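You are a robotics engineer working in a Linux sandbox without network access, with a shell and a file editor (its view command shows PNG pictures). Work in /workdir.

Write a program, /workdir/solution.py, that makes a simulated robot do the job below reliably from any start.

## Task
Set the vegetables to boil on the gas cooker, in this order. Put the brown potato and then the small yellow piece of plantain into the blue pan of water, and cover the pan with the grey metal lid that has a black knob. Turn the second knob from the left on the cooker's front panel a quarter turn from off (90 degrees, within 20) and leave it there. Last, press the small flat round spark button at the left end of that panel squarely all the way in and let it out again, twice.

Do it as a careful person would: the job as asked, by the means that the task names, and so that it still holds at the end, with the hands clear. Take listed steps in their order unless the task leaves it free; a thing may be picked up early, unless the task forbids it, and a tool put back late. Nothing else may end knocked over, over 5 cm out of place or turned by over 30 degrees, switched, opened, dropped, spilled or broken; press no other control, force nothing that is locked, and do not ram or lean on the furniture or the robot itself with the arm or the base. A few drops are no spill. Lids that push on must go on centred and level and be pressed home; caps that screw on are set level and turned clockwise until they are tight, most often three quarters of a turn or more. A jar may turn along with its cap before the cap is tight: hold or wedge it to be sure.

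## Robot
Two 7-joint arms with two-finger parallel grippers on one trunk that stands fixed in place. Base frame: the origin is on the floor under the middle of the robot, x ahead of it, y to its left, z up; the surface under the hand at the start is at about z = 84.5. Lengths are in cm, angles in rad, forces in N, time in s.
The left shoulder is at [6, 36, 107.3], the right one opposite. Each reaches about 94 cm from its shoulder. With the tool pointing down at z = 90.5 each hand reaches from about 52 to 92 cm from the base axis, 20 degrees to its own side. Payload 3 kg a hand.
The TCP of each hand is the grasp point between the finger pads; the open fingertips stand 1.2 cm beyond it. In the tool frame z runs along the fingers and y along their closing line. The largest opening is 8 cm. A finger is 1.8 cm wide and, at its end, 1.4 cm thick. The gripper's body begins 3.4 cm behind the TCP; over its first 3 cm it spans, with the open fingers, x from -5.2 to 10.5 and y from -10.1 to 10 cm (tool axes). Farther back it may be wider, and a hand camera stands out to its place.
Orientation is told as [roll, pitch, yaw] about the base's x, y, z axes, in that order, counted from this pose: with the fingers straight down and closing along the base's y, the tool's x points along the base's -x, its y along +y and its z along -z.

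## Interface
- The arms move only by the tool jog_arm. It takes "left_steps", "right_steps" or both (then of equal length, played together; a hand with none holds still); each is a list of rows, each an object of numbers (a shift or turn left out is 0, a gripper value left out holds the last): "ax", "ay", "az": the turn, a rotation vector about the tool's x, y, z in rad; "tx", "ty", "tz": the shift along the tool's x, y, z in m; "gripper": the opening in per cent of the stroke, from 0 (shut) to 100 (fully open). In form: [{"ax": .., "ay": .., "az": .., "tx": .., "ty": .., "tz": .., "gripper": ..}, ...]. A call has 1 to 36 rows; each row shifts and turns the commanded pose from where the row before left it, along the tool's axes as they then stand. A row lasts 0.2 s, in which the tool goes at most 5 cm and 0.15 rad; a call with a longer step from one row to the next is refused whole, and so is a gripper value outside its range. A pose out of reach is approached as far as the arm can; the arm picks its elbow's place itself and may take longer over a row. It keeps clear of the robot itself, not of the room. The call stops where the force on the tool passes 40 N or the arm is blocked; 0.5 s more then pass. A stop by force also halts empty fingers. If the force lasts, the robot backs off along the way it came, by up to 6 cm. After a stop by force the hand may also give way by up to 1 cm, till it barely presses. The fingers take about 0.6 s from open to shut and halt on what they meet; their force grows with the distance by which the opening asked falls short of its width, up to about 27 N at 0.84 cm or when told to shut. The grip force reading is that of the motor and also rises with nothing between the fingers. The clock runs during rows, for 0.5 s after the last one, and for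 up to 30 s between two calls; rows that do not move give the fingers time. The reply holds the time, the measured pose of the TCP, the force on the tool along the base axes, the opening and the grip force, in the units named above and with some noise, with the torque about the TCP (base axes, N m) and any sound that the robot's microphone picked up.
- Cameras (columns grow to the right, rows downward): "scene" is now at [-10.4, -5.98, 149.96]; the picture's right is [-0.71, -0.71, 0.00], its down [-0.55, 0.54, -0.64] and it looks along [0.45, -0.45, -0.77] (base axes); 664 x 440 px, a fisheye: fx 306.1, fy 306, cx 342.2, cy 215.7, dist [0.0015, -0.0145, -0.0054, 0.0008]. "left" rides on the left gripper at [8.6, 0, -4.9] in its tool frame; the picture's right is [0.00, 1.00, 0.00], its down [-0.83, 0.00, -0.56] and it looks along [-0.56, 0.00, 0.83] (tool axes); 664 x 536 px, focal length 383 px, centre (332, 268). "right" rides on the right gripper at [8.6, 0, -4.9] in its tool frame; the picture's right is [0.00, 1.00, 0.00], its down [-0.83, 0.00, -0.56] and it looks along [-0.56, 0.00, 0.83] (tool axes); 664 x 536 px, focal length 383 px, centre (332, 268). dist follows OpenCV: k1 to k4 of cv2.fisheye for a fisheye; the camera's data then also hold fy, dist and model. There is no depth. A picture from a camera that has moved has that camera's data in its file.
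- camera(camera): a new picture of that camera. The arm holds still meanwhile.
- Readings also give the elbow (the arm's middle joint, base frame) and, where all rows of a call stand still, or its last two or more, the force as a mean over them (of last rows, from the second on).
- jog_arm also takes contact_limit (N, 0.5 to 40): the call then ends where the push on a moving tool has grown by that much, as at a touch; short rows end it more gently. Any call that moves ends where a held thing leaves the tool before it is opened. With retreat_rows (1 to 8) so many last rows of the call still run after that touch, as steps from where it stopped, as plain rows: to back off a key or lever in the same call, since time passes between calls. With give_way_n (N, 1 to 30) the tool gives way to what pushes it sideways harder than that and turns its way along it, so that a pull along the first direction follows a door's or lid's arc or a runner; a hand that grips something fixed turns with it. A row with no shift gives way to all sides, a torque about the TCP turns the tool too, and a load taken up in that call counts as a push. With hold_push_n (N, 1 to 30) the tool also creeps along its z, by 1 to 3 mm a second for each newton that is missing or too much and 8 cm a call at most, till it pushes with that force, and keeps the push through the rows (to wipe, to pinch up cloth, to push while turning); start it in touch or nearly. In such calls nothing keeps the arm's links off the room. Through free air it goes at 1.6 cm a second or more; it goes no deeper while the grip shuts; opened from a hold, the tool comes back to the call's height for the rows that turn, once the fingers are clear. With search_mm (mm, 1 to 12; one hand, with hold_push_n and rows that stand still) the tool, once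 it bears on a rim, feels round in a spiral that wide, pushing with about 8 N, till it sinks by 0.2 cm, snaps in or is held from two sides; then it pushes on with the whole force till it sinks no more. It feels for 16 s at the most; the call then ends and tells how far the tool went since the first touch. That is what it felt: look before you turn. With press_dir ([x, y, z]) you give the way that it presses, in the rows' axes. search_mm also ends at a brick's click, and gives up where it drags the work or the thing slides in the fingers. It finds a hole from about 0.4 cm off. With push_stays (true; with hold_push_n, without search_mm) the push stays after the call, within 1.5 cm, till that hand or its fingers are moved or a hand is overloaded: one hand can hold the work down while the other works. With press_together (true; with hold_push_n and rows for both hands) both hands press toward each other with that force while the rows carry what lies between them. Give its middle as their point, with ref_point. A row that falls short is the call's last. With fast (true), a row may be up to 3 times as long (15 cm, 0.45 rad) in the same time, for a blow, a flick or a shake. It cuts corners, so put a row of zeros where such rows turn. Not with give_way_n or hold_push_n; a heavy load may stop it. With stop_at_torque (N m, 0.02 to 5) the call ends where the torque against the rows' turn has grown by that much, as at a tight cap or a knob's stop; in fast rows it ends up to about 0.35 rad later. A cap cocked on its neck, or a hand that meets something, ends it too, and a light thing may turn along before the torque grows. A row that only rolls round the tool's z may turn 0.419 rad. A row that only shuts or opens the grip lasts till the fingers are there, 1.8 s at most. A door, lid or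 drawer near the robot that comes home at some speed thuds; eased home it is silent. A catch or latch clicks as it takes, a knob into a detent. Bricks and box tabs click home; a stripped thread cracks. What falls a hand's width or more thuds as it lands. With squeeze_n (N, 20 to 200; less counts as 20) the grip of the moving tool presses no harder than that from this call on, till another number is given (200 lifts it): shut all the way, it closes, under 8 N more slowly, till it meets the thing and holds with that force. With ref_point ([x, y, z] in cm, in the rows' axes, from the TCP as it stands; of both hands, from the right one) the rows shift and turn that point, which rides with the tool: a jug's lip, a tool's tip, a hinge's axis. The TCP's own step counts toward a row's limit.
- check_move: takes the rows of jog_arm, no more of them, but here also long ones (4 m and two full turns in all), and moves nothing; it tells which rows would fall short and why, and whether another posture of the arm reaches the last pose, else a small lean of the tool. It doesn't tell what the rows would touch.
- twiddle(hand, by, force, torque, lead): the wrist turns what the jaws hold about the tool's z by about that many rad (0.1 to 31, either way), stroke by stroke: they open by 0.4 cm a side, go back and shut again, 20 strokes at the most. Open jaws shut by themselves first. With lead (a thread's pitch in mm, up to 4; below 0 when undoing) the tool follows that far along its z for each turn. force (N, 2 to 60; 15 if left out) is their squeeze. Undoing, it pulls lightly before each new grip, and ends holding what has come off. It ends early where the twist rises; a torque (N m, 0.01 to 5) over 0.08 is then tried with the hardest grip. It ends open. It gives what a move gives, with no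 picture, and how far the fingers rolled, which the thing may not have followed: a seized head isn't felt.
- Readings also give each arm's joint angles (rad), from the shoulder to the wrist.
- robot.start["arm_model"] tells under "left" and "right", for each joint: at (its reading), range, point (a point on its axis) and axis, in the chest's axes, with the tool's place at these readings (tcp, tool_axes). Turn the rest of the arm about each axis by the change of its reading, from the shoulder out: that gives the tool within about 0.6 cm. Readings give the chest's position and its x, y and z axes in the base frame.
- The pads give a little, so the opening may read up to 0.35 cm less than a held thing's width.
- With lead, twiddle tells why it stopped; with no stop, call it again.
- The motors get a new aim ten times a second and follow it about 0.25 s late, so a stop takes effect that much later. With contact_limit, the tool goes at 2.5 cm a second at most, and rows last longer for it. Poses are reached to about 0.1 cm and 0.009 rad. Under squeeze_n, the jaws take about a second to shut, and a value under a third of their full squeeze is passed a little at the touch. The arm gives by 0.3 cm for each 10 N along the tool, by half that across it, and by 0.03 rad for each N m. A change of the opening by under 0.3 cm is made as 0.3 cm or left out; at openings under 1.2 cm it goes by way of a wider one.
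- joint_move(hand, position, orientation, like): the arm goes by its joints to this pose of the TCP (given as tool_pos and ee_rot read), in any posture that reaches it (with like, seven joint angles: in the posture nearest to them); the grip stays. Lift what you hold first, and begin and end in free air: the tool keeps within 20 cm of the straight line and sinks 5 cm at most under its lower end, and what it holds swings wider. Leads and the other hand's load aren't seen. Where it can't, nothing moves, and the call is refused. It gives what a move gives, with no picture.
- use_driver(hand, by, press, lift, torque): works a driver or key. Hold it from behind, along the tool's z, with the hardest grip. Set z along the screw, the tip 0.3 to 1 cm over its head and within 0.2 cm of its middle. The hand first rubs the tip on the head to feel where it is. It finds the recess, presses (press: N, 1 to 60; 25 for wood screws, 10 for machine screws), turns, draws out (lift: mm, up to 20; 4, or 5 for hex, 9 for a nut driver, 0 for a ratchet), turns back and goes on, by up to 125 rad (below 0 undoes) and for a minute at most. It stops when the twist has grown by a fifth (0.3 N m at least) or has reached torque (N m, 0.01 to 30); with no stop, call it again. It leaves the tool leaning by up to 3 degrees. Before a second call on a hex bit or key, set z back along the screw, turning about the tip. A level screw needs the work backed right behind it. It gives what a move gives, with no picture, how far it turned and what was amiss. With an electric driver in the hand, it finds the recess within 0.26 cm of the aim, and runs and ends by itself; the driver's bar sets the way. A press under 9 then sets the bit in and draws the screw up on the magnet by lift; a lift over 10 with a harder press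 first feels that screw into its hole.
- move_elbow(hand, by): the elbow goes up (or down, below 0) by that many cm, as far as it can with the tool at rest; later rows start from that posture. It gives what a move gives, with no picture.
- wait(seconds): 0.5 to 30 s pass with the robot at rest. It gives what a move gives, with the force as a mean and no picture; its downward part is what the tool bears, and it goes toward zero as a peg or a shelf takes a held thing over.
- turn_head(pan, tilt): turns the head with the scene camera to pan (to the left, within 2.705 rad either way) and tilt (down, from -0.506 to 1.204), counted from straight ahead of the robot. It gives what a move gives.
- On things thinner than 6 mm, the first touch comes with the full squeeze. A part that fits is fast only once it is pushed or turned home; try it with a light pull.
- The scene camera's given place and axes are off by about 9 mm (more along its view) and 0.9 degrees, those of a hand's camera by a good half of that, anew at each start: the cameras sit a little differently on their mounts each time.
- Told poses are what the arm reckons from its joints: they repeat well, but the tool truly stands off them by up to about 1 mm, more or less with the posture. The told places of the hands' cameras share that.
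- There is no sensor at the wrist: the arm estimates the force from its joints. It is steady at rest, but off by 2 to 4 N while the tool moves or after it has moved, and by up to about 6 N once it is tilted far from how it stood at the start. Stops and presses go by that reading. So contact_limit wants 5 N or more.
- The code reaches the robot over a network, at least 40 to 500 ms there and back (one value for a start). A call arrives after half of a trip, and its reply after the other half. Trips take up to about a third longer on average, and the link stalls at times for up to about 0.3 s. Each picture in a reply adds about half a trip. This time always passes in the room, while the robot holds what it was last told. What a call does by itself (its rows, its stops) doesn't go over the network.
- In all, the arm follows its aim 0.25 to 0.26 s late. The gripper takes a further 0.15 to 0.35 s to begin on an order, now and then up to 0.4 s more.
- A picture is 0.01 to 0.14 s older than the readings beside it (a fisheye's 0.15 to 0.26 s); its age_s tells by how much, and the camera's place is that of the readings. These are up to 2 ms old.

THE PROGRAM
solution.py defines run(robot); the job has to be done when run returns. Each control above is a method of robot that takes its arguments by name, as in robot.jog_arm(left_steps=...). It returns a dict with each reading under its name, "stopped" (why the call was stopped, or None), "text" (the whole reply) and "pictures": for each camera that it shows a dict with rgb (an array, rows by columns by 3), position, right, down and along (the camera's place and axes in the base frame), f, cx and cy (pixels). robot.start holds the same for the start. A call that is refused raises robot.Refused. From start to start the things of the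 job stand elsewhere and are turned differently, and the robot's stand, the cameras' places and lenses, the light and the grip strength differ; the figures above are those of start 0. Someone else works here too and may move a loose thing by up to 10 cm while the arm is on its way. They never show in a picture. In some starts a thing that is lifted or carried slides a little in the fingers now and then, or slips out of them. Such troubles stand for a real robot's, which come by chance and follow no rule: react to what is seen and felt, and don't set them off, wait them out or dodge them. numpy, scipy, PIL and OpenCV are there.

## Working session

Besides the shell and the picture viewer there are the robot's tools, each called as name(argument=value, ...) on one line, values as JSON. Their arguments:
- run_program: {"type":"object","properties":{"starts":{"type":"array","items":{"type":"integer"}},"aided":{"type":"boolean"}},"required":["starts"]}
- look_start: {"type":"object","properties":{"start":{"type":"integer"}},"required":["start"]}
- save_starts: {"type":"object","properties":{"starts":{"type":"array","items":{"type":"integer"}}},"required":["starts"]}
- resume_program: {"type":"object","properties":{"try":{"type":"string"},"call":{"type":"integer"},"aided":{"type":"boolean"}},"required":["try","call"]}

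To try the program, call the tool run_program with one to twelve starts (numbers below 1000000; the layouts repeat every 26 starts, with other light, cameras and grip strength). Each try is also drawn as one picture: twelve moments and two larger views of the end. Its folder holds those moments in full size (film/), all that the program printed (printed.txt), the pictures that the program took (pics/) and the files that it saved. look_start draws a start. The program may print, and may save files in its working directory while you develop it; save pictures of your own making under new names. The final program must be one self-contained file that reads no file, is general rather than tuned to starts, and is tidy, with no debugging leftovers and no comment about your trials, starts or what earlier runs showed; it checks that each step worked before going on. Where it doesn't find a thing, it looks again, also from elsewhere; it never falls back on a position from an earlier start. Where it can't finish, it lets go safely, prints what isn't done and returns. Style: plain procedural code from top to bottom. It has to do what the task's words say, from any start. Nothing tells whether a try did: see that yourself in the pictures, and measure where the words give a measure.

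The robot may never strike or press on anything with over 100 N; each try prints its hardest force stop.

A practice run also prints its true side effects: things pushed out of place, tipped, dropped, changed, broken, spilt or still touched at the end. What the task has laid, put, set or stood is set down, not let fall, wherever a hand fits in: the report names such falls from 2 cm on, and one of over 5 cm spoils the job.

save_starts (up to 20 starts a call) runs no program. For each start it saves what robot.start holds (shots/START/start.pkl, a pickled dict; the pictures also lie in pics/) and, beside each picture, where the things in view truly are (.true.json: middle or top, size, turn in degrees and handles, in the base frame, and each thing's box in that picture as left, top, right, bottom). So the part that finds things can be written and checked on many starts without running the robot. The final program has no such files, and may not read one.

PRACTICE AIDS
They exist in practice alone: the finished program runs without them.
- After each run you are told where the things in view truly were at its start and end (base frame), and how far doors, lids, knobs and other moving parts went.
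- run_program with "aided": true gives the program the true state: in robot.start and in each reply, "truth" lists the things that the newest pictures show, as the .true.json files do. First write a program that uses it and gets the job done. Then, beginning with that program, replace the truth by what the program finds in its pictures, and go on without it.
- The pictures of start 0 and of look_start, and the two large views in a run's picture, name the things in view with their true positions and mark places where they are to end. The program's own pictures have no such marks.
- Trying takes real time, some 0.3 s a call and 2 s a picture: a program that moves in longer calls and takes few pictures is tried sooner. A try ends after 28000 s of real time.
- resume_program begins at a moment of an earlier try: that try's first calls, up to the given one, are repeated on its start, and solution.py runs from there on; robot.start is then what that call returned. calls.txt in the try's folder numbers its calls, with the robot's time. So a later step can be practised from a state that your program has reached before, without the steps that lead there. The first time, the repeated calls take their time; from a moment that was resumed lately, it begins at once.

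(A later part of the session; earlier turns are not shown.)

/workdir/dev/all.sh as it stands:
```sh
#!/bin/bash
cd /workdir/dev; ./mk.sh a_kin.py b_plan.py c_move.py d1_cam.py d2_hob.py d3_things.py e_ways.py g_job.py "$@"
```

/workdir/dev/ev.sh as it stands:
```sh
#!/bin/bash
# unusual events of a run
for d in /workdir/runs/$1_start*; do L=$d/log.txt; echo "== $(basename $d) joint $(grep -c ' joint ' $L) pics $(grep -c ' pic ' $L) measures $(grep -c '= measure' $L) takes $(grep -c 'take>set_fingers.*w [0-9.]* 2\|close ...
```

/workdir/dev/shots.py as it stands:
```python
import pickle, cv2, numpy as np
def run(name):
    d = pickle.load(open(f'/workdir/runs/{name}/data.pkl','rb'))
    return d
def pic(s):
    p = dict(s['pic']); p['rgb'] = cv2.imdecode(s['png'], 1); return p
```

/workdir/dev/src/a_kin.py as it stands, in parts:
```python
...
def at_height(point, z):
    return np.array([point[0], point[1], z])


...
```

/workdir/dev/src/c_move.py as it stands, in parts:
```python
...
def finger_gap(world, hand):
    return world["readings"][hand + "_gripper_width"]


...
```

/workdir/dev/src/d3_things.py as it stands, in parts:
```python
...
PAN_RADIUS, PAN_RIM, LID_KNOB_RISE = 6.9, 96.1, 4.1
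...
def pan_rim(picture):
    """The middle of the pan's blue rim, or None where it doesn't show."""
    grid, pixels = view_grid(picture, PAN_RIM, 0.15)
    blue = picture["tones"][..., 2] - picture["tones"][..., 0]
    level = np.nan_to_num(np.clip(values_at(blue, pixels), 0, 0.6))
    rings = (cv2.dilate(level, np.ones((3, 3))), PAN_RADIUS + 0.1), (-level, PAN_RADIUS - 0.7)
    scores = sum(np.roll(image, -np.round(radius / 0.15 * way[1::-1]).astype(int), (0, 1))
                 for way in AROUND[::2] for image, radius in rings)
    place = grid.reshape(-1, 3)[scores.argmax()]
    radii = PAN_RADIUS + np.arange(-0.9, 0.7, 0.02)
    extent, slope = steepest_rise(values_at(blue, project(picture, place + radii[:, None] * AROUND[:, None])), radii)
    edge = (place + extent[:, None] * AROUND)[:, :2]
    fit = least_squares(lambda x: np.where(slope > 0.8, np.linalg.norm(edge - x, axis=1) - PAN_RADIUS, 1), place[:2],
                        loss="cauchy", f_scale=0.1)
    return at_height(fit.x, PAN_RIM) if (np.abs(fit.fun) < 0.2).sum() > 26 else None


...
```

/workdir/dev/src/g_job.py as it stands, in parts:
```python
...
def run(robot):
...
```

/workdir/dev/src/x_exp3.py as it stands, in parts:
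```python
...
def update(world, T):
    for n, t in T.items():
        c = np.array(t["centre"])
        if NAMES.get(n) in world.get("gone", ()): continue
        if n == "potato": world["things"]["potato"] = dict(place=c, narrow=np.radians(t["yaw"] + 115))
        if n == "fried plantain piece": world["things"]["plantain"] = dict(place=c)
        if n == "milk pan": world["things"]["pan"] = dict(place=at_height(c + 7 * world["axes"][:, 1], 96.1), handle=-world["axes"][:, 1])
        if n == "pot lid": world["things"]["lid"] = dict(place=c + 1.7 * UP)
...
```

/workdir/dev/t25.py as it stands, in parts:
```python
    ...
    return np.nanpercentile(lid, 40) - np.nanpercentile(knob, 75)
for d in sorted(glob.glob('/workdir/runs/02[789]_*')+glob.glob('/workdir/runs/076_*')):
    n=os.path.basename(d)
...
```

run_program(starts=[221,222,223,225,226,228])

```text
start 221: the program ran to its end; ended at 441 s after 230 calls; force stops 0; side effects: none; picture: runs/124_start221/film.png
truly, at the start (base frame, cm): potato middle [96.0, -11.4, 91.2], turned 5.0 degrees; milk pan middle [77.0, -49.4, 91.9], turned -90.0 degrees; fried plantain piece middle [71.1, -18.8, 89.9], turned -82.0 degrees; pot lid middle [84.5, -66.0, 89.9], turned -90.0 degrees; front left ring knob middle [58.5, -48.7, 79.8], turned to 0.0 degrees (shut 0.0, open 150.0); spark button middle [59.3, -33.4, 79.6], slid to -0.0 (shut 0.0, open 0.3)
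truly, at the end (base frame, cm): potato middle [76.7, -46.1, 89.9], turned 90.0 degrees; milk pan middle [76.8, -49.9, 91.9], turned -87.0 degrees; fried plantain piece middle [76.2, -39.1, 89.4], turned -170.0 degrees; pot lid middle [76.4, -42.8, 98.4], turned -90.0 degrees; front left ring knob middle [58.5, -48.7, 79.8], turned to 90.0 degrees (shut 0.0, open 150.0); spark button middle [59.3, -33.4, 79.6], slid to -0.0 (shut 0.0, open 0.3)
truly, parts that move: front left ring knob turns from 0 (shut) to 150 (open) degrees: 0 at the start, 0 to 90 on the way, 90 at the end; spark button slides from 0 (shut) to 3 (open) mm: -0 at the start, -0 to 3 on the way, -0 at the end; front right ring knob turns from 0 (shut) to 150 (open) degrees: 0 at the start, 0 to 0 on the way, 0 at the end; back left ring knob turns from 0 (shut) to 150 (open) degrees: 0 at the start, 0 to 0 on the way, 0 at the end; back right ring knob turns from 0 (shut) to 150 (open) degrees: 0 at the start, 0 to 0 on the way, 0 at the end; oven knob turns from 0 (shut) to 190 (open) degrees: 0 at the start, 0 to 0 on the way, 0 at the end; hot tap turns from 0 (shut) to 120 (open) degrees: 0 at the start, 0 to 0 on the way, 0 at the end; oven door turns from 0 (shut) to 88 (open) degrees: -0 at the start, -0 to -0 on the way, -0 at the end
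All steps are done.

start 222: the program ran to its end; ended at 288 s after 196 calls; force stops 1, the hardest at 40 N; side effects: none; picture: runs/124_start222/film.png
truly, at the start (base frame, cm): potato middle [90.6, 33.4, 91.2], turned -57.0 degrees; milk pan middle [77.0, -4.4, 91.9], turned -90.0 degrees; fried plantain piece middle [68.0, 39.0, 89.9], turned 35.0 degrees; pot lid middle [84.5, -21.0, 89.9], turned -90.0 degrees; front left ring knob middle [58.5, -3.7, 79.8], turned to 0.0 degrees (shut 0.0, open 150.0); spark button middle [59.3, 11.6, 79.6], slid to -0.0 (shut 0.0, open 0.3)
truly, at the end (base frame, cm): milk pan middle [77.2, -4.2, 91.9], turned -91.0 degrees; pot lid middle [77.0, 2.8, 98.4], turned -90.0 degrees; front left ring knob middle [58.5, -3.7, 79.8], turned to 90.4 degrees (shut 0.0, open 150.0); spark button middle [59.3, 11.6, 79.6], slid to -0.0 (shut 0.0, open 0.3); oven knob middle [58.5, -28.2, 79.8], turned to 0.0 degrees (shut 0.0, open 190.0); back right ring knob middle [58.5, -19.7, 79.8], turned to 0.0 degrees (shut 0.0, open 150.0)
truly, parts that move: front left ring knob turns from 0 (shut) to 150 (open) degrees: 0 at the start, 0 to 90.4 on the way, 90.4 at the end; spark button slides from 0 (shut) to 3 (open) mm: -0 at the start, -0 to 3 on the way, -0 at the end; oven knob turns from 0 (shut) to 190 (open) degrees: 0 at the start, 0 to 0 on the way, 0 at the end; back right ring knob turns from 0 (shut) to 150 (open) degrees: 0 at the start, 0 to 0 on the way, 0 at the end; front right ring knob turns from 0 (shut) to 150 (open) degrees: 0 at the start, 0 to 0 on the way, 0 at the end; back left ring knob turns from 0 (shut) to 150 (open) degrees: 0 at the start, 0 to 0 on the way,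 0 at the end; hot tap turns from 0 (shut) to 120 (open) degrees: 0 at the start, 0 to 0 on the way, 0 at the end; oven door turns from 0 (shut) to 88 (open) degrees: -0 at the start, -0 to -0 on the way, -0 at the end
All steps are done.

start 223: the program ran to its end; ended at 348 s after 196 calls; force stops 0; side effects: none; picture: runs/124_start223/film.png
truly, at the start (base frame, cm): potato middle [71.1, 16.3, 91.2], turned 42.0 degrees; milk pan middle [72.0, -14.4, 91.9], turned -90.0 degrees; fried plantain piece middle [90.1, 23.8, 89.9], turned 175.0 degrees; pot lid middle [79.5, -31.0, 89.9], turned -90.0 degrees; front left ring knob middle [53.5, -13.7, 79.8], turned to 0.0 degrees (shut 0.0, open 150.0); spark button middle [54.3, 1.6, 79.6], slid to -0.0 (shut 0.0, open 0.3); burner cap middle [72.0, -31.0, 86.3], turned -90.0 degrees
truly, at the end (base frame, cm): milk pan middle [72.0, -14.4, 91.9], turned -90.0 degrees; pot lid middle [72.0, -7.4, 98.4], turned -89.0 degrees; front left ring knob middle [53.5, -13.7, 79.8], turned to 89.9 degrees (shut 0.0, open 150.0); spark button middle [54.3, 1.6, 79.6], slid to -0.0 (shut 0.0, open 0.3)
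truly, parts that move: front left ring knob turns from 0 (shut) to 150 (open) degrees: 0 at the start, 0 to 89.9 on the way, 89.9 at the end; spark button slides from 0 (shut) to 3 (open) mm: -0 at the start, -0 to 3 on the way, -0 at the end; back left ring knob turns from 0 (shut) to 150 (open) degrees: 0 at the start, 0 to 0 on the way, 0 at the end; back right ring knob turns from 0 (shut) to 150 (open) degrees: 0 at the start, 0 to 0 on the way, 0 at the end; front right ring knob turns from 0 (shut) to 150 (open) degrees: 0 at the start, 0 to 0 on the way, 0 at the end; oven knob turns from 0 (shut) to 190 (open) degrees: 0 at the start, 0 to 0 on the way, 0 at the end; oven door turns from 0 (shut) to 88 (open) degrees: -0 at the start, -0 to -0 on the way, -0 at the end; tap spout turns from -50 (shut) to 50 (open) degrees: -42 at the start, -42 to -42 on the way, -42 at the end
All steps are done.

start 225: the program ran to its end; ended at 292 s after 173 calls; force stops 0; side effects: none; picture: runs/124_start225/film.png
truly, at the start (base frame, cm): potato middle [83.0, 17.3, 91.2], turned 9.0 degrees; milk pan middle [72.0, -14.4, 91.9], turned -90.0 degrees; fried plantain piece middle [59.9, 31.1, 89.9], turned 101.0 degrees; pot lid middle [79.5, -31.0, 89.9], turned -90.0 degrees; front left ring knob middle [53.5, -13.7, 79.8], turned to 0.0 degrees (shut 0.0, open 150.0); spark button middle [54.3, 1.6, 79.6], slid to -0.0 (shut 0.0, open 0.3)
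truly, at the end (base frame, cm): milk pan middle [72.0, -14.4, 91.9], turned -90.0 degrees; pot lid middle [72.0, -7.4, 98.4], turned -90.0 degrees; front left ring knob middle [53.5, -13.7, 79.8], turned to 90.0 degrees (shut 0.0, open 150.0); spark button middle [54.3, 1.6, 79.6], slid to -0.0 (shut 0.0, open 0.3)
truly, parts that move: front left ring knob turns from 0 (shut) to 150 (open) degrees: 0 at the start, 0 to 90 on the way, 90 at the end; spark button slides from 0 (shut) to 3 (open) mm: -0 at the start, -0 to 3 on the way, -0 at the end; front right ring knob turns from 0 (shut) to 150 (open) degrees: 0 at the start, 0 to 0 on the way, 0 at the end; back right ring knob turns from 0 (shut) to 150 (open) degrees: 0 at the start, 0 to 0 on the way, 0 at the end; oven knob turns from 0 (shut) to 190 (open) degrees: 0 at the start, 0 to 0 on the way, 0 at the end; back left ring knob turns from 0 (shut) to 150 (open) degrees: 0 at the start, 0 to 0 on the way, 0 at the end; oven door turns from 0 (shut) to 88 (open) degrees: -0 at the start, -0 to -0 on the way, -0 at the end
All steps are done.

start 226: the program ran to its end; ended at 660 s after 392 calls; force stops 0; side effects: none; picture: runs/124_start226/film.png
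truly, at the start (base frame, cm): potato middle [78.1, 25.1, 91.2], turned -21.0 degrees; milk pan middle [72.0, -14.4, 91.9], turned -90.0 degrees; fried plantain piece middle [67.5, 26.8, 89.9], turned -64.0 degrees; pot lid middle [79.5, -31.0, 89.9], turned -90.0 degrees; front left ring knob middle [53.5, -13.7, 79.8], turned to 0.0 degrees (shut 0.0, open 150.0); spark button middle [54.3, 1.6, 79.6], slid to -0.0 (shut 0.0, open 0.3); burner cap middle [72.0, -31.0, 86.3], turned -90.0 degrees; pan support middle [83.5, -31.0, 86.1], turned -90.0 degrees; front right ring knob middle [53.5, -21.7, 79.8], turned to 0.0 degrees (shut 0.0, open 150.0); pan support middle [83.5, -7.4, 86.1], turned -90.0 degrees
truly, at the end (base frame, cm): potato middle [78.0, 24.5, 91.0], turned -13.0 degrees; milk pan middle [72.0, -14.4, 91.9], turned -90.0 degrees; fried plantain piece middle [67.5, 26.8, 89.9], turned -64.0 degrees; pot lid middle [79.5, -31.0, 89.9], turned -90.0 degrees; front left ring knob middle [53.5, -13.7, 79.8], turned to 0.0 degrees (shut 0.0, open 150.0)
truly, parts that move: front left ring knob turns from 0 (shut) to 150 (open) degrees: 0 at the start, 0 to 0 on the way, 0 at the end; spark button slides from 0 (shut) to 3 (open) mm: -0 at the start, -0 to -0 on the way, -0 at the end; front right ring knob turns from 0 (shut) to 150 (open) degrees: 0 at the start, 0 to 0 on the way, 0 at the end; back right ring knob turns from 0 (shut) to 150 (open) degrees: 0 at the start, 0 to 0 on the way, 0 at the end; oven knob turns from 0 (shut) to 190 (open) degrees: 0 at the start, 0 to 0 on the way, 0 at the end; back left ring knob turns from 0 (shut) to 150 (open) degrees: 0 at the start, 0 to 0 on the way, 0 at the end; oven door turns from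 0 (shut) to 88 (open) degrees: -0 at the start, -0 to -0 on the way, -0 at the end; tap spout turns from -50 (shut) to 50 (open) degrees: -42 at the start, -42 to -42 on the way, -42 at the end
Stopped: the potato could not be put into the pan. Not done: potato into the pan, plantain into the pan, lid on the pan, knob a quarter turn, spark button twice.

start 228: the program ran to its end; ended at 290 s after 191 calls; force stops 0; side effects: none; picture: runs/124_start228/film.png
truly, at the start (base frame, cm): potato middle [61.9, 27.0, 91.2], turned -14.0 degrees; milk pan middle [77.0, -9.4, 91.9], turned -90.0 degrees; fried plantain piece middle [93.0, 30.5, 89.9], turned 40.0 degrees; pot lid middle [84.5, -26.0, 89.9], turned -90.0 degrees; front left ring knob middle [58.5, -8.7, 79.8], turned to 0.0 degrees (shut 0.0, open 150.0); spark button middle [59.3, 6.6, 79.6], slid to -0.0 (shut 0.0, open 0.3)
truly, at the end (base frame, cm): milk pan middle [77.0, -9.1, 91.9], turned -91.0 degrees; pot lid middle [77.0, -2.1, 98.4], turned -90.0 degrees; front left ring knob middle [58.5, -8.7, 79.8], turned to 89.8 degrees (shut 0.0, open 150.0); spark button middle [59.3, 6.6, 79.6], slid to -0.0 (shut 0.0, open 0.3)
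truly, parts that move: front left ring knob turns from 0 (shut) to 150 (open) degrees: 0 at the start, 0 to 89.8 on the way, 89.8 at the end; spark button slides from 0 (shut) to 3 (open) mm: -0 at the start, -0 to 3 on the way, -0 at the end; back left ring knob turns from 0 (shut) to 150 (open) degrees: 0 at the start, 0 to 0 on the way, 0 at the end; front right ring knob turns from 0 (shut) to 150 (open) degrees: 0 at the start, 0 to 0 on the way, 0 at the end; back right ring knob turns from 0 (shut) to 150 (open) degrees: 0 at the start, 0 to 0 on the way, 0 at the end; oven knob turns from 0 (shut) to 190 (open) degrees: 0 at the start, 0 to 0 on the way, 0 at the end; tap spout turns from -50 (shut) to 50 (open) degrees: -42 at the start, -42 to -42 on the way, -42 at the end; oven door turns from 0 (shut) to 88 (open) degrees: -0 at the start, -0 to -0 on the way, -0 at the end
All steps are done.
```

```bash
cd /workdir/dev; ./ev.sh 124 230 8; echo; sed -n 1,400p /workdir/runs/124_start226/log.txt | grep -v "= sight\|= glimpse\|= pan_rim\| pic " | cut -c1-190 | sed -n 1,75p
```

```text
== 124_start221 joint 40 pics 60 measures 7 takes 1 All steps are done.
4 t15 jog_a r survey>search>reach>jog [17.3, -2.7, 107.4] w 8.0 0.0 F [-0.6, 0.4, -0.4] 
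5 pic 0 right survey>survey>search>snap
6 t18 jog_a r survey>search>reach>jog [11.5, -17.9, 107.4] w 8.0 0.0 F [0.6, -0.1, -0.9] 
7 pic 1 right survey>survey>search>snap
40 t73 jog_a r lower_into_pan>jog [18.4, 4.2, 93.8] w 5.36 30.5 F [0.0, -0.6, 0.2] STOP row 17 (right hand): the force on the tool changed by as much as was asked; the commanded pose now 
   = sight lid -> None cpu 0.0
   = still_there right lid -> False cpu 0.1
   = sight lid -> None cpu 0.0
== 124_start222 joint 49 pics 45 measures 4 takes 1 All steps are done.
6 pic 0 left survey>survey>search>snap
37 t61 jog_a l locate>search>reach>jog [8.4, 32.8, 107.4] w 8.01 0.0 F [-1.4, 0.4, -1.2] 
38 pic 8 left put_in_pan>locate>search>snap
51 t74 jog_a l locate>search>reach>jog [27.0, 37.1, 107.4] w 8.01 0.1 F [-1.2, 0.4, -1.2] 
52 pic 13 left put_in_pan>locate>search>snap
181 t268 jog_a l press_once [-0.9, 15.3, 80.0] w 0.0 0.0 F [-4.0, 2.4, 1.7] STOP row 3 (left hand): the force on the tool passed its limit at 40 N (the readings are from after the 
== 124_start223 joint 75 pics 34 measures 4 takes 1 All steps are done.
  REFUSED joint_move put_in_pan>locate>inspect>look_round>reach_view>reach>park>travel it found no way there; nothing moved right [-1.57, -1.55, 0.07, 2.89, 0.15, 1.23, -0.68] [[-1.23, -0.5, 0.03, 2.6, 0.01, 1.3, -0.81], [-1.48, -
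== 124_start225 joint 53 pics 34 measures 4 takes 1 All steps are done.
== 124_start226 joint 123 pics 90 measures 10 takes 10 Stopped: the potato could not be put into the pan. Not done: potato into the pan
== 124_start228 joint 69 pics 36 measures 4 takes 1 All steps are done.
   = sight potato -> None cpu 0.0
33 pic 4 left put_in_pan>locate>search>snap

   = find_hob -> [0.06, [42.44, 34.21, 0.0], [[1.0, 0.0, 0.0], [-0.0, 1.0, 0.0], [0.0, 0.0, 1.0]]] cpu 2.0
   = find_hob -> [0.32, [54.0, -13.77, 0.0], [[1.0, 0.0, 0.0], [0.0, 1.0, 0.0], [0.0, 0.0, 1.0]]] cpu 1.8
   = origin [ 54.00172628 -13.76960527   0.        ] 0.0
1 t8 joint l view_pan>look_round>reach_view>reach>park>travel [-21.0, 35.3, 110.5] w 8.0 0.0 F [0.0, -0.1, 2.6] 
2 t9 joint l view_pan>look_round>reach_view>reach>park>travel [-20.9, 43.8, 104.2] w 8.0 0.1 F [-0.1, -0.7, 1.7] 
3 t11 joint l view_pan>look_round>reach_view>reach>park>travel [-21.1, 66.4, 105.0] w 8.0 0.0 F [0.1, 1.0, 0.5] 
4 t13 joint l view_pan>look_round>reach_view>reach>park>travel [-36.2, 80.2, 104.4] w 8.0 0.2 F [-1.2, 0.0, 1.0] 
5 t15 joint r view_pan>look_round>reach_view>reach>travel [10.5, -9.0, 118.2] w 8.0 0.0 F [-1.5, 1.9, 0.9] 
6 t17 joint r view_pan>look_round>reach_view>reach>travel [13.2, -10.2, 113.2] w 8.0 0.1 F [-2.1, 0.0, -0.4] 
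7 t19 joint r view_pan>look_round>reach_view>reach>travel [14.9, -10.2, 108.4] w 8.0 0.1 F [-0.2, -1.8, -1.8] 
8 t20 joint r view_pan>look_round>reach_view>reach>travel [15.4, -0.3, 107.0] w 8.0 0.0 F [0.7, 0.2, 1.8] 
9 t22 joint r view_pan>look_round>reach_view>reach>travel [14.2, 9.5, 106.8] w 8.0 0.1 F [-2.7, -0.3, -0.2] 
   = reach -> {'hand': 'right', 'cost': 0.0, 'total': 1.3} cpu 0.6
10 t23 jog_a r view_pan>look_round>jog [14.2, 9.5, 106.8] w 8.0 0.1 F [-0.9, 0.8, -0.9] 
12 t26 jog_a r view_pan>look_round>jog [17.6, 1.6, 106.8] w 8.0 0.0 F [-1.8, 0.7, -1.5] 
14 t28 jog_a r view_pan>look_round>jog [9.2, 2.6, 106.0] w 8.0 0.0 F [-1.0, 1.3, -0.1] 
   = pan_handle -> [-0.0, -1.0, 0.0] cpu 0.1
16 t32 joint r locate>inspect>look_round>reach_view>reach>park>travel [5.5, -23.3, 106.8] w 8.0 0.1 F [-2.6, 0.7, 0.1] 
17 t34 joint r locate>inspect>look_round>reach_view>reach>park>travel [-10.1, -41.6, 108.2] w 8.0 0.1 F [-0.5, 0.6, 0.4] 
18 t36 joint r locate>inspect>look_round>reach_view>reach>park>travel [-29.8, -46.1, 109.9] w 8.0 0.1 F [-2.7, -0.9, -0.2] 
19 t37 joint r locate>inspect>look_round>reach_view>reach>park>travel [-34.1, -45.9, 117.8] w 8.0 0.1 F [-1.5, -0.2, -1.3] 
20 t39 joint r locate>inspect>look_round>reach_view>reach>park>travel [-46.7, -46.2, 116.3] w 8.0 0.0 F [-3.6, 0.8, -0.2] 
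21 t40 joint r locate>inspect>look_round>reach_view>reach>park>travel [-55.2, -42.7, 111.9] w 8.0 0.0 F [-2.0, 0.3, -0.2] 
22 t42 joint r locate>inspect>look_round>reach_view>reach>park>travel [-59.4, -47.0, 111.6] w 8.0 0.0 F [-0.8, -1.2, -0.9] 
23 t44 joint l locate>inspect>look_round>reach_view>reach>travel [-16.3, 83.4, 100.7] w 8.0 0.0 F [-0.1, -0.8, 1.8] 
24 t46 joint l locate>inspect>look_round>reach_view>reach>travel [8.2, 69.0, 96.6] w 8.0 0.1 F [-1.0, 0.3, 0.3] 
25 t48 joint l locate>inspect>look_round>reach_view>reach>travel [23.6, 43.6, 102.0] w 8.0 0.0 F [-1.2, -0.7, -0.5] 
   = reach -> {'hand': 'left', 'cost': 1.0, 'total': 2.14} cpu 0.7
26 t50 jog_a l locate>inspect>look_round>jog [23.5, 43.5, 101.9] w 8.0 0.1 F [-1.2, -1.0, 0.5] 
28 t52 jog_a l locate>inspect>look_round>jog [22.3, 35.1, 101.9] w 8.0 0.0 F [-0.1, -0.5, 1.4] 
30 t55 jog_a l locate>inspect>look_round>jog [15.5, 40.2, 101.0] w 8.0 0.1 F [-1.1, -0.3, 1.7] 
   = measure potato -> {'place': [24.01, 38.83, 91.47], 'closing': 1.4} cpu 0.0
32 t58 joint l take>reach>travel [23.8, 40.3, 102.6] w 8.0 0.0 F [-1.1, -0.4, 0.3] 
33 t60 joint l take>reach>travel [24.0, 38.8, 100.5] w 8.0 0.1 F [-1.3, 0.2, 0.5] 
   = reach -> {'hand': 'left', 'firm': np.True_, 'cost': 0.0, 'total': 0.69} cpu 0.1
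   = still_there left potato -> True cpu 0.7
35 t62 jog_a l take>set_fingers [24.0, 38.8, 100.5] w 8.0 0.2 F [-1.5, 0.2, 0.5] 
36 t63 jog_a l take>jog [24.0, 38.9, 96.4] w 8.0 0.0 F [-2.0, 1.3, 1.4] 
   = still_there left potato -> True cpu 0.5
38 t68 jog_a l take>jog [24.0, 38.7, 91.4] w 8.0 0.0 F [-0.9, -0.2, 0.7] 
39 t70 jog_a l take>set_fingers [24.0, 38.7, 91.5] w 5.52 29.0 F [-0.9, -0.2, 1.0] 
40 t71 jog_a l take>jog [24.0, 38.9, 92.3] w 5.52 29.0 F [-1.8, -0.3, -0.5] 
41 t72 jog_a l carry>jog [24.1, 38.8, 97.4] w 5.52 29.3 F [-1.2, -0.1, -1.4] 
42 t77 jog_a l lower_into_pan>reach>jog [16.7, 7.9, 102.6] w 5.52 28.7 F [-0.3, -0.9, -1.4] 
   = reach -> {'hand': 'left', 'cost': 0.0, 'total': 0.66} cpu 0.2
44 t82 jog_a l lower_into_pan>put_back>reach>jog [24.0, 38.7, 95.3] w 5.52 28.9 F [-1.6, -0.4, -0.5] 
   = reach -> {'hand': 'left', 'cost': 0, 'total': 2.18} cpu 0.1
45 t84 jog_a l lower_into_pan>put_back>carry>jog [24.1, 38.9, 91.5] w 5.52 29.2 F [-0.7, 1.1, 2.5] 
46 t86 jog_a l lower_into_pan>put_back>release>set_fingers [24.1, 38.9, 91.5] w 6.62 0.1 F [-0.9, 1.4, 2.0] 
47 t87 jog_a l lower_into_pan>put_back>release>jog [24.0, 38.8, 100.4] w 6.62 0.0 F [-0.9, -0.1, 1.2] 
48 t89 jog_a l lower_into_pan>put_back>release>set_fingers [24.0, 38.8, 100.4] w 8.0 0.1 F [-1.0, 0.0, 1.0] 
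49 t90 joint l view_pan>look_round>reach_view>reach>travel [21.9, 23.6, 99.6] w 8.0 0.0 F [-1.2, 0.0, 1.3] 
50 t92 joint l view_pan>look_round>reach_view>reach>travel [18.5, 11.3, 106.9] w 8.0 0.0 F [-0.7, -0.6, 0.2] 
   = reach -> {'hand': 'left', 'cost': 0.0, 'total': 2.06} cpu 0.2
51 t93 jog_a l view_pan>look_round>jog [18.6, 11.2, 106.7] w 8.0 0.0 F [-1.3, -1.0, -0.3] 
53 t96 jog_a l view_pan>look_round>jog [13.9, 4.2, 106.8] w 8.0 0.1 F [-1.9, -0.5, 0.1] 
55 t98 jog_a l view_pan>look_round>jog [9.9, 11.6, 105.9] w 8.0 0.0 F [-1.0, -1.6, 0.1] 
   = pan_handle -> [-0.0, -1.0, 0.0] cpu 0.1
57 t103 jog_a l locate>inspect>look_round>reach_view>reach>jog [22.3, 43.4, 102.3] w 8.0 0.2 F [-0.9, 0.0, -0.1] 
   = reach -> {'hand': 'left', 'cost': 0.0, 'total': 0.22} cpu 0.1
58 t105 jog_a l locate>inspect>look_round>jog [22.4, 43.5, 102.2] w 8.0 0.2 F [-0.6, 0.8, -0.2] 
60 t107 jog_a l locate>inspect>look_round>jog [21.0, 35.0, 102.2] w 8.0 0.1 F [-0.5, -0.6, 0.0] 
62 t108 jog_a l locate>inspect>look_round>jog [14.5, 40.2, 101.3] w 8.0 0.1 F [-0.2, 0.2, -0.1] 
   = measure potato -> {'place': [24.12, 38.9, 91.37], 'closing': 1.31} cpu 0.0
64 t112 joint l take>reach>travel [23.0, 42.0, 101.4] w 8.0 0.0 F [-0.8, -0.1, 1.0] 
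65 t113 joint l take>reach>travel [24.1, 38.9, 100.4] w 8.0 0.1 F [-0.4, 1.1, 1.2] 
   = reach -> {'hand': 'left', 'firm': np.True_, 'cost': 0.0, 'total': 0.66} cpu 0.1
   = still_there left potato -> True cpu 0.1
67 t115 jog_a l take>set_fingers [24.1, 38.9, 100.4] w 8.0 0.1 F [-0.6, 0.9, 1.1] 
68 t116 jog_a l take>jog [24.1, 38.9, 96.4] w 8.0 0.0 F [-1.2, -0.2, 1.0] 
   = still_there left potato -> True cpu 0.1
70 t120 jog_a l take>jog [24.1, 38.9, 91.3] w 8.0 0.1 F [-1.3, 0.0, 0.7] 
71 t122 jog_a l take>set_fingers [24.1, 38.9, 91.3] w 5.7 29.1 F [-1.3, 0.2, 0.6] 
72 t123 jog_a l take>jog [24.1, 38.9, 92.2] w 5.7 29.6 F [-0.9, -0.5, -0.2] 
73 t125 jog_a l carry>jog [24.1, 38.9, 97.3] w 5.7 28.7 F [-1.1, -0.1, -0.7] 
```

View /workdir/runs/124_start226/film.png

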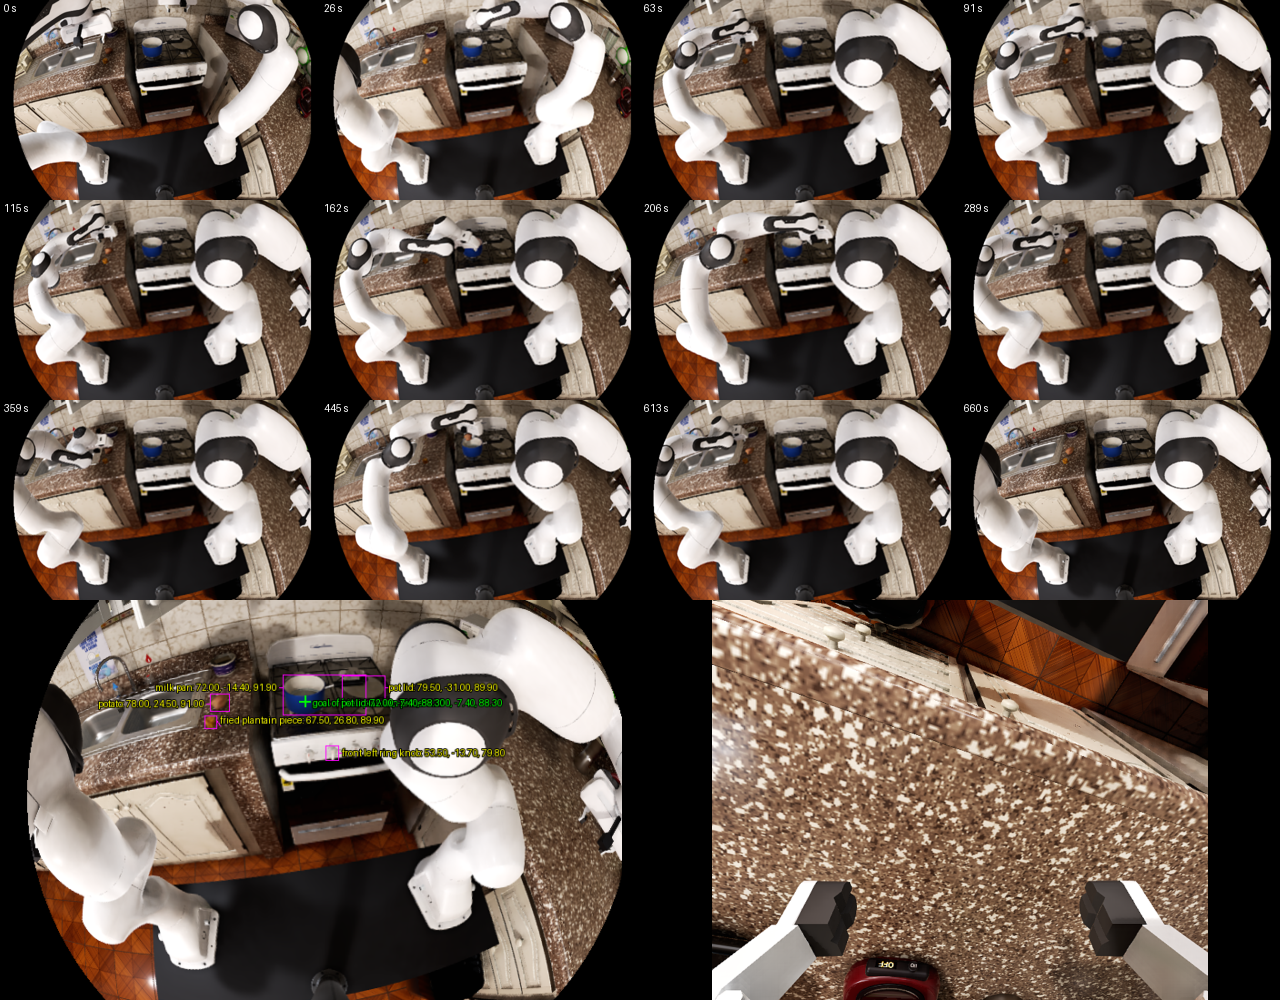

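```bash
cd /workdir/dev; grep -A1 "pic.*lower_into_pan" /workdir/runs/124_start226/log.txt | head -9; cat r2.py; ids=$(grep "pic.*lower_into_pan" /workdir/runs/124_start226/log.txt | awk '{print $3}' | head -3 | tr '\n' ',' ); python r2.py 124_start226 ${ids}0 2 560
```

```text
43 pic 8 left put_in_pan>lower_into_pan>snap
   = pan_rim -> None cpu 0.0
--
75 pic 17 left put_in_pan>lower_into_pan>snap
   = pan_rim -> None cpu 0.0
--
113 pic 26 left put_in_pan>lower_into_pan>snap
   = pan_rim -> None cpu 0.0
--
import shots, sheet, sys, cv2
name=sys.argv[1]; d=shots.run(name); idx=list(map(int,sys.argv[2].split(',')))
sheet.sheet([shots.pic(d['shots'][i])['rgb'][...,::-1].copy() for i in idx],'/workdir/view/a.png',int(sys.argv[3]) if len(sys.argv)>3 else 3,int(sys.argv[4]) if len(sys.argv)>4 else 480,[f"{i} {d['shots'][i]['tag'][-30:]}" for i in idx])
```

View /workdir/view/a.png

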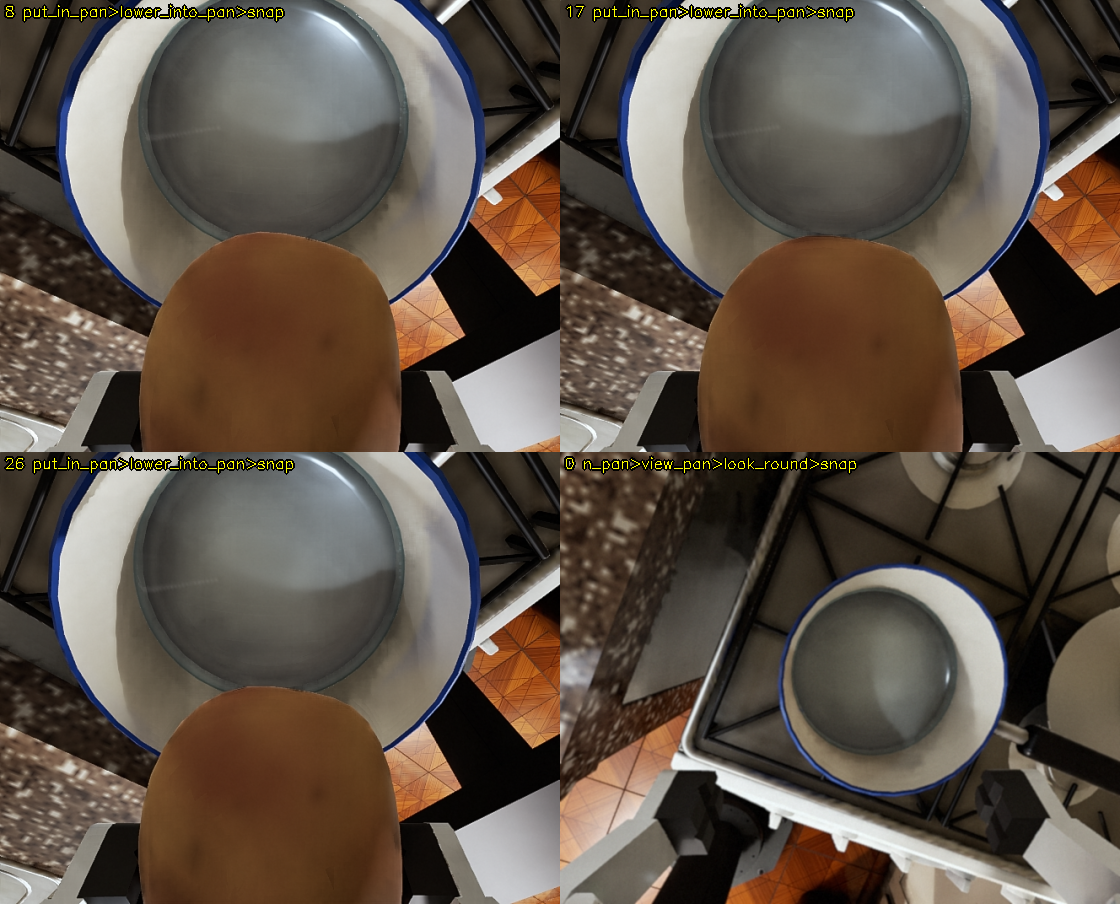

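```bash
cd /workdir/dev; cat shots.py; cat > w1.py <<'P'
import sys, glob, os, numpy as np, shots
sys.path.insert(0,'/workdir')
import importlib.util
src="\n\n".join(open('src/'+f).read() for f in "a_kin.py b_plan.py c_move.py d1_cam.py d2_hob.py d3_things.py e_ways.py g_job.py".split())
src=src.replace("    return at_height(fit.x, PAN_RIM) if (np.abs","    LAST.update(n=(np.abs(fit.fun) < 0.2).sum(), coarse=place, fine=fit.x, vis=(slope>0.8).sum())\n    return at_height(fit.x, PAN_RIM) if (np.abs")
S={'LAST':{}}; exec(src,S)
for d in sorted(glob.glob('/workdir/runs/029_*')+glob.glob('/workdir/runs/076_*')+glob.glob('/workdir/runs/124_*')):
    D=shots.run(os.path.basename(d)); row=[]
    for i,s in enumerate(D['shots']):
        if s['tag'].endswith('lower_into_pan>snap'):
            h=s['hand']; p=S['develop'](shots.pic(s),np.median(s['state']['mounts'][h],axis=0),s['r'][h+'_gripper_width'])
            r=S['pan_rim'](p); L=S['LAST']; pl=s['state']['things']['pan']['place']
            row.append(f"{i}: n{L['n']} v{L['vis']} c{S['apart'](L['coarse'],pl):.1f} f{S['apart'](L['fine'],pl):.2f}")
    print(os.path.basename(d),*row[:5],sep=' | ')
P
python w1.py
```

```text
import pickle, cv2, numpy as np
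def run(name):
    d = pickle.load(open(f'/workdir/runs/{name}/data.pkl','rb'))
    return d
def pic(s):
    p = dict(s['pic']); p['rgb'] = cv2.imdecode(s['png'], 1); return p
029_start11 | 10: n49 v50 c0.1 f0.03 | 22: n47 v51 c0.1 f0.02
029_start12 | 10: n42 v42 c0.3 f0.11 | 22: n64 v68 c0.2 f0.04
029_start13 | 10: n52 v53 c0.1 f0.15 | 22: n49 v59 c0.4 f0.13
029_start16 | 16: n37 v64 c0.4 f0.27 | 28: n34 v42 c0.2 f0.11
029_start26 | 10: n54 v54 c0.4 f0.15 | 22: n48 v49 c0.3 f0.16
029_start36 | 8: n56 v57 c0.2 f0.10 | 21: n53 v54 c0.1 f0.10
029_start4 | 9: n57 v57 c0.2 f0.04 | 21: n46 v49 c0.2 f0.10
029_start9 | 15: n51 v51 c0.1 f0.20 | 27: n46 v52 c0.6 f0.09
076_start13 | 10: n52 v55 c0.0 f0.13 | 22: n49 v60 c0.4 f0.11
076_start3 | 8: n52 v54 c0.1 f0.04 | 20: n51 v53 c0.1 f0.02
076_start5 | 9: n51 v53 c0.3 f0.15 | 21: n48 v54 c0.1 f0.09
076_start6 | 8: n53 v53 c0.1 f0.10 | 20: n45 v50 c0.4 f0.03
076_start7 | 8: n51 v52 c0.1 f0.05 | 20: n49 v51 c0.1 f0.10
076_start8 | 8: n46 v47 c0.3 f0.07 | 20: n50 v51 c0.1 f0.05
124_start221 | 10: n54 v55 c0.9 f0.86 | 22: n56 v62 c0.2 f0.14
124_start222 | 19: n47 v48 c0.3 f0.37 | 31: n47 v50 c0.2 f0.07
124_start223 | 8: n56 v56 c0.3 f0.12 | 20: n48 v52 c0.3 f0.13
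124_start225 | 8: n56 v57 c0.3 f0.16 | 20: n49 v56 c0.2 f0.13
124_start226 | 8: n18 v44 c0.1 f0.16 | 17: n22 v32 c0.5 f0.35 | 26: n16 v42 c0.6 f0.46 | 35: n16 v37 c0.4 f0.43 | 44: n21 v38 c0.2 f0.19
124_start228 | 10: n56 v56 c0.5 f0.28 | 22: n56 v56 c0.1 f0.08
```

```bash
cd /workdir/dev; cat > w2.py <<'P'
import sys, glob, os, numpy as np, shots
from scipy.optimize import least_squares
src="\n\n".join(open('src/'+f).read() for f in "a_kin.py b_plan.py c_move.py d1_cam.py d2_hob.py d3_things.py e_ways.py g_job.py".split())
src=src.replace("    return at_height(fit.x, PAN_RIM) if (np.abs","    LAST.update(n=(np.abs(fit.fun) < 0.2).sum(), coarse=place, fine=fit.x, edge=edge[slope>0.8])\n    return at_height(fit.x, PAN_RIM) if (np.abs")
S={'LAST':{}}; exec(src,S)
for d in sorted(glob.glob('/workdir/runs/029_*')+glob.glob('/workdir/runs/076_*')+glob.glob('/workdir/runs/124_*')):
    D=shots.run(os.path.basename(d)); row=[]; seen=set()
    for i,s in enumerate(D['shots']):
        if s['tag'].endswith('lower_into_pan>snap') or ('view_pan' in s['tag'] and s['hand'] not in seen):
            h=s['hand']; m=np.median(s['state']['mounts'][h],axis=0); p=S['develop'](shots.pic(s),m,s['r'][h+'_gripper_width'])
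            if 'view_pan' in s['tag']: seen.add(h)
            r=S['pan_rim'](p); L=S['LAST']; e=L['edge']
            if len(e)<5: continue
            f=least_squares(lambda x: np.linalg.norm(e-x[:2],axis=1)-x[2],[*L['fine'],6.9],loss='cauchy',f_scale=0.1)
            row.append(f"{i}{h[0]} h{p['position'][2]-96.1:.0f} r{f.x[2]:.2f} n{(abs(f.fun)<0.2).sum()}")
    print(os.path.basename(d),*row[:5],sep=' | ')
    if d.endswith('226'): print({h:np.round(np.array(v),3).tolist() for h,v in D['shots'][-1]['state']['mounts'].items()}, D['start']['pictures']['left']['f'])
P
python w2.py
```

```text
029_start11 | 0l h19 r6.95 n72 | 10l h11 r6.96 n49 | 22l h11 r6.95 n47
029_start12 | 0r h17 r6.94 n72 | 10r h10 r6.92 n42 | 22l h13 r6.95 n64 | 23l h20 r6.94 n72
029_start13 | 2r h16 r6.92 n72 | 10r h12 r6.90 n52 | 22r h12 r6.84 n50
029_start16 | 3l h19 r7.03 n72 | 16l h7 r7.22 n64 | 17r h18 r6.91 n72 | 28r h13 r6.81 n35
029_start26 | 2r h19 r6.92 n72 | 10r h11 r6.87 n54 | 22r h11 r6.88 n48
029_start36 | 0r h19 r6.93 n72 | 8r h12 r6.90 n56 | 21r h12 r6.91 n53
029_start4 | 1r h18 r6.92 n72 | 9l h10 r6.98 n57 | 21r h10 r6.88 n44
029_start9 | 1r h19 r6.92 n72 | 15l h14 r6.99 n51 | 16l h19 r6.96 n72 | 27r h11 r6.83 n44
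076_start13 | 2r h16 r6.93 n72 | 10r h12 r6.90 n52 | 22r h12 r6.84 n50
076_start3 | 0r h19 r6.95 n72 | 8l h12 r6.97 n51 | 20l h12 r6.96 n51 | 21l h19 r6.93 n72
076_start5 | 0r h18 r6.93 n72 | 9l h12 r6.82 n51 | 10l h20 r6.85 n72 | 21l h12 r6.80 n49
076_start6 | 0r h19 r6.94 n72 | 8l h12 r6.95 n53 | 20r h11 r6.88 n45
076_start7 | 0l h19 r6.96 n72 | 8l h12 r6.99 n51 | 20l h12 r6.97 n49
076_start8 | 0l h19 r6.95 n72 | 8l h12 r6.95 n46 | 20l h11 r6.97 n50
124_start221 | 2r h20 r6.88 n72 | 10r h12 r6.85 n53 | 22r h12 r6.84 n56
124_start222 | 1r h20 r6.92 n72 | 19l h11 r6.94 n48 | 20l h18 r6.93 n72 | 31l h11 r6.91 n47
124_start223 | 0r h18 r6.93 n72 | 8l h12 r6.95 n56 | 20l h12 r6.99 n48
124_start225 | 0r h18 r6.97 n72 | 8l h12 r6.96 n56 | 9l h20 r6.94 n72 | 20r h11 r6.90 n49
124_start226 | 0r h19 r6.94 n72 | 8l h10 r7.27 n44 | 9l h18 r7.03 n72 | 17l h11 r7.23 n27 | 26l h11 r7.26 n41
{'left': [[0.228, 0.182, 0.613, -0.0, -0.002, -0.002], [0.441, 0.067, 1.506, 0.019, 0.003, 0.004], [0.234, -0.279, 1.315, 0.003, -0.0, 0.0], [0.221, 0.182, 0.659, 0.006, 0.001, -0.0], [0.407, -0.025, 1.562, 0.009, 0.002, -0.004], [0.405, -0.058, 1.582, 0.005, 0.002, -0.004], [0.221, 0.188, 0.636, 0.004, 0.001, -0.0]], 'right': [[-0.259, 0.295, -0.093, -0.013, -0.002, 0.003], [-0.357, 0.418, -0.133, 0.0, 0.005, -0.0], [-0.342, 0.404, -0.129, -0.001, 0.004, 0.0], [-0.31, 0.417, -0.139, 0.0, 0.002, 0.001]]} 382.8
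124_start228 | 0r h19 r6.92 n72 | 10l h13 r6.94 n56 | 11l h20 r6.98 n72 | 22l h13 r6.94 n56
```

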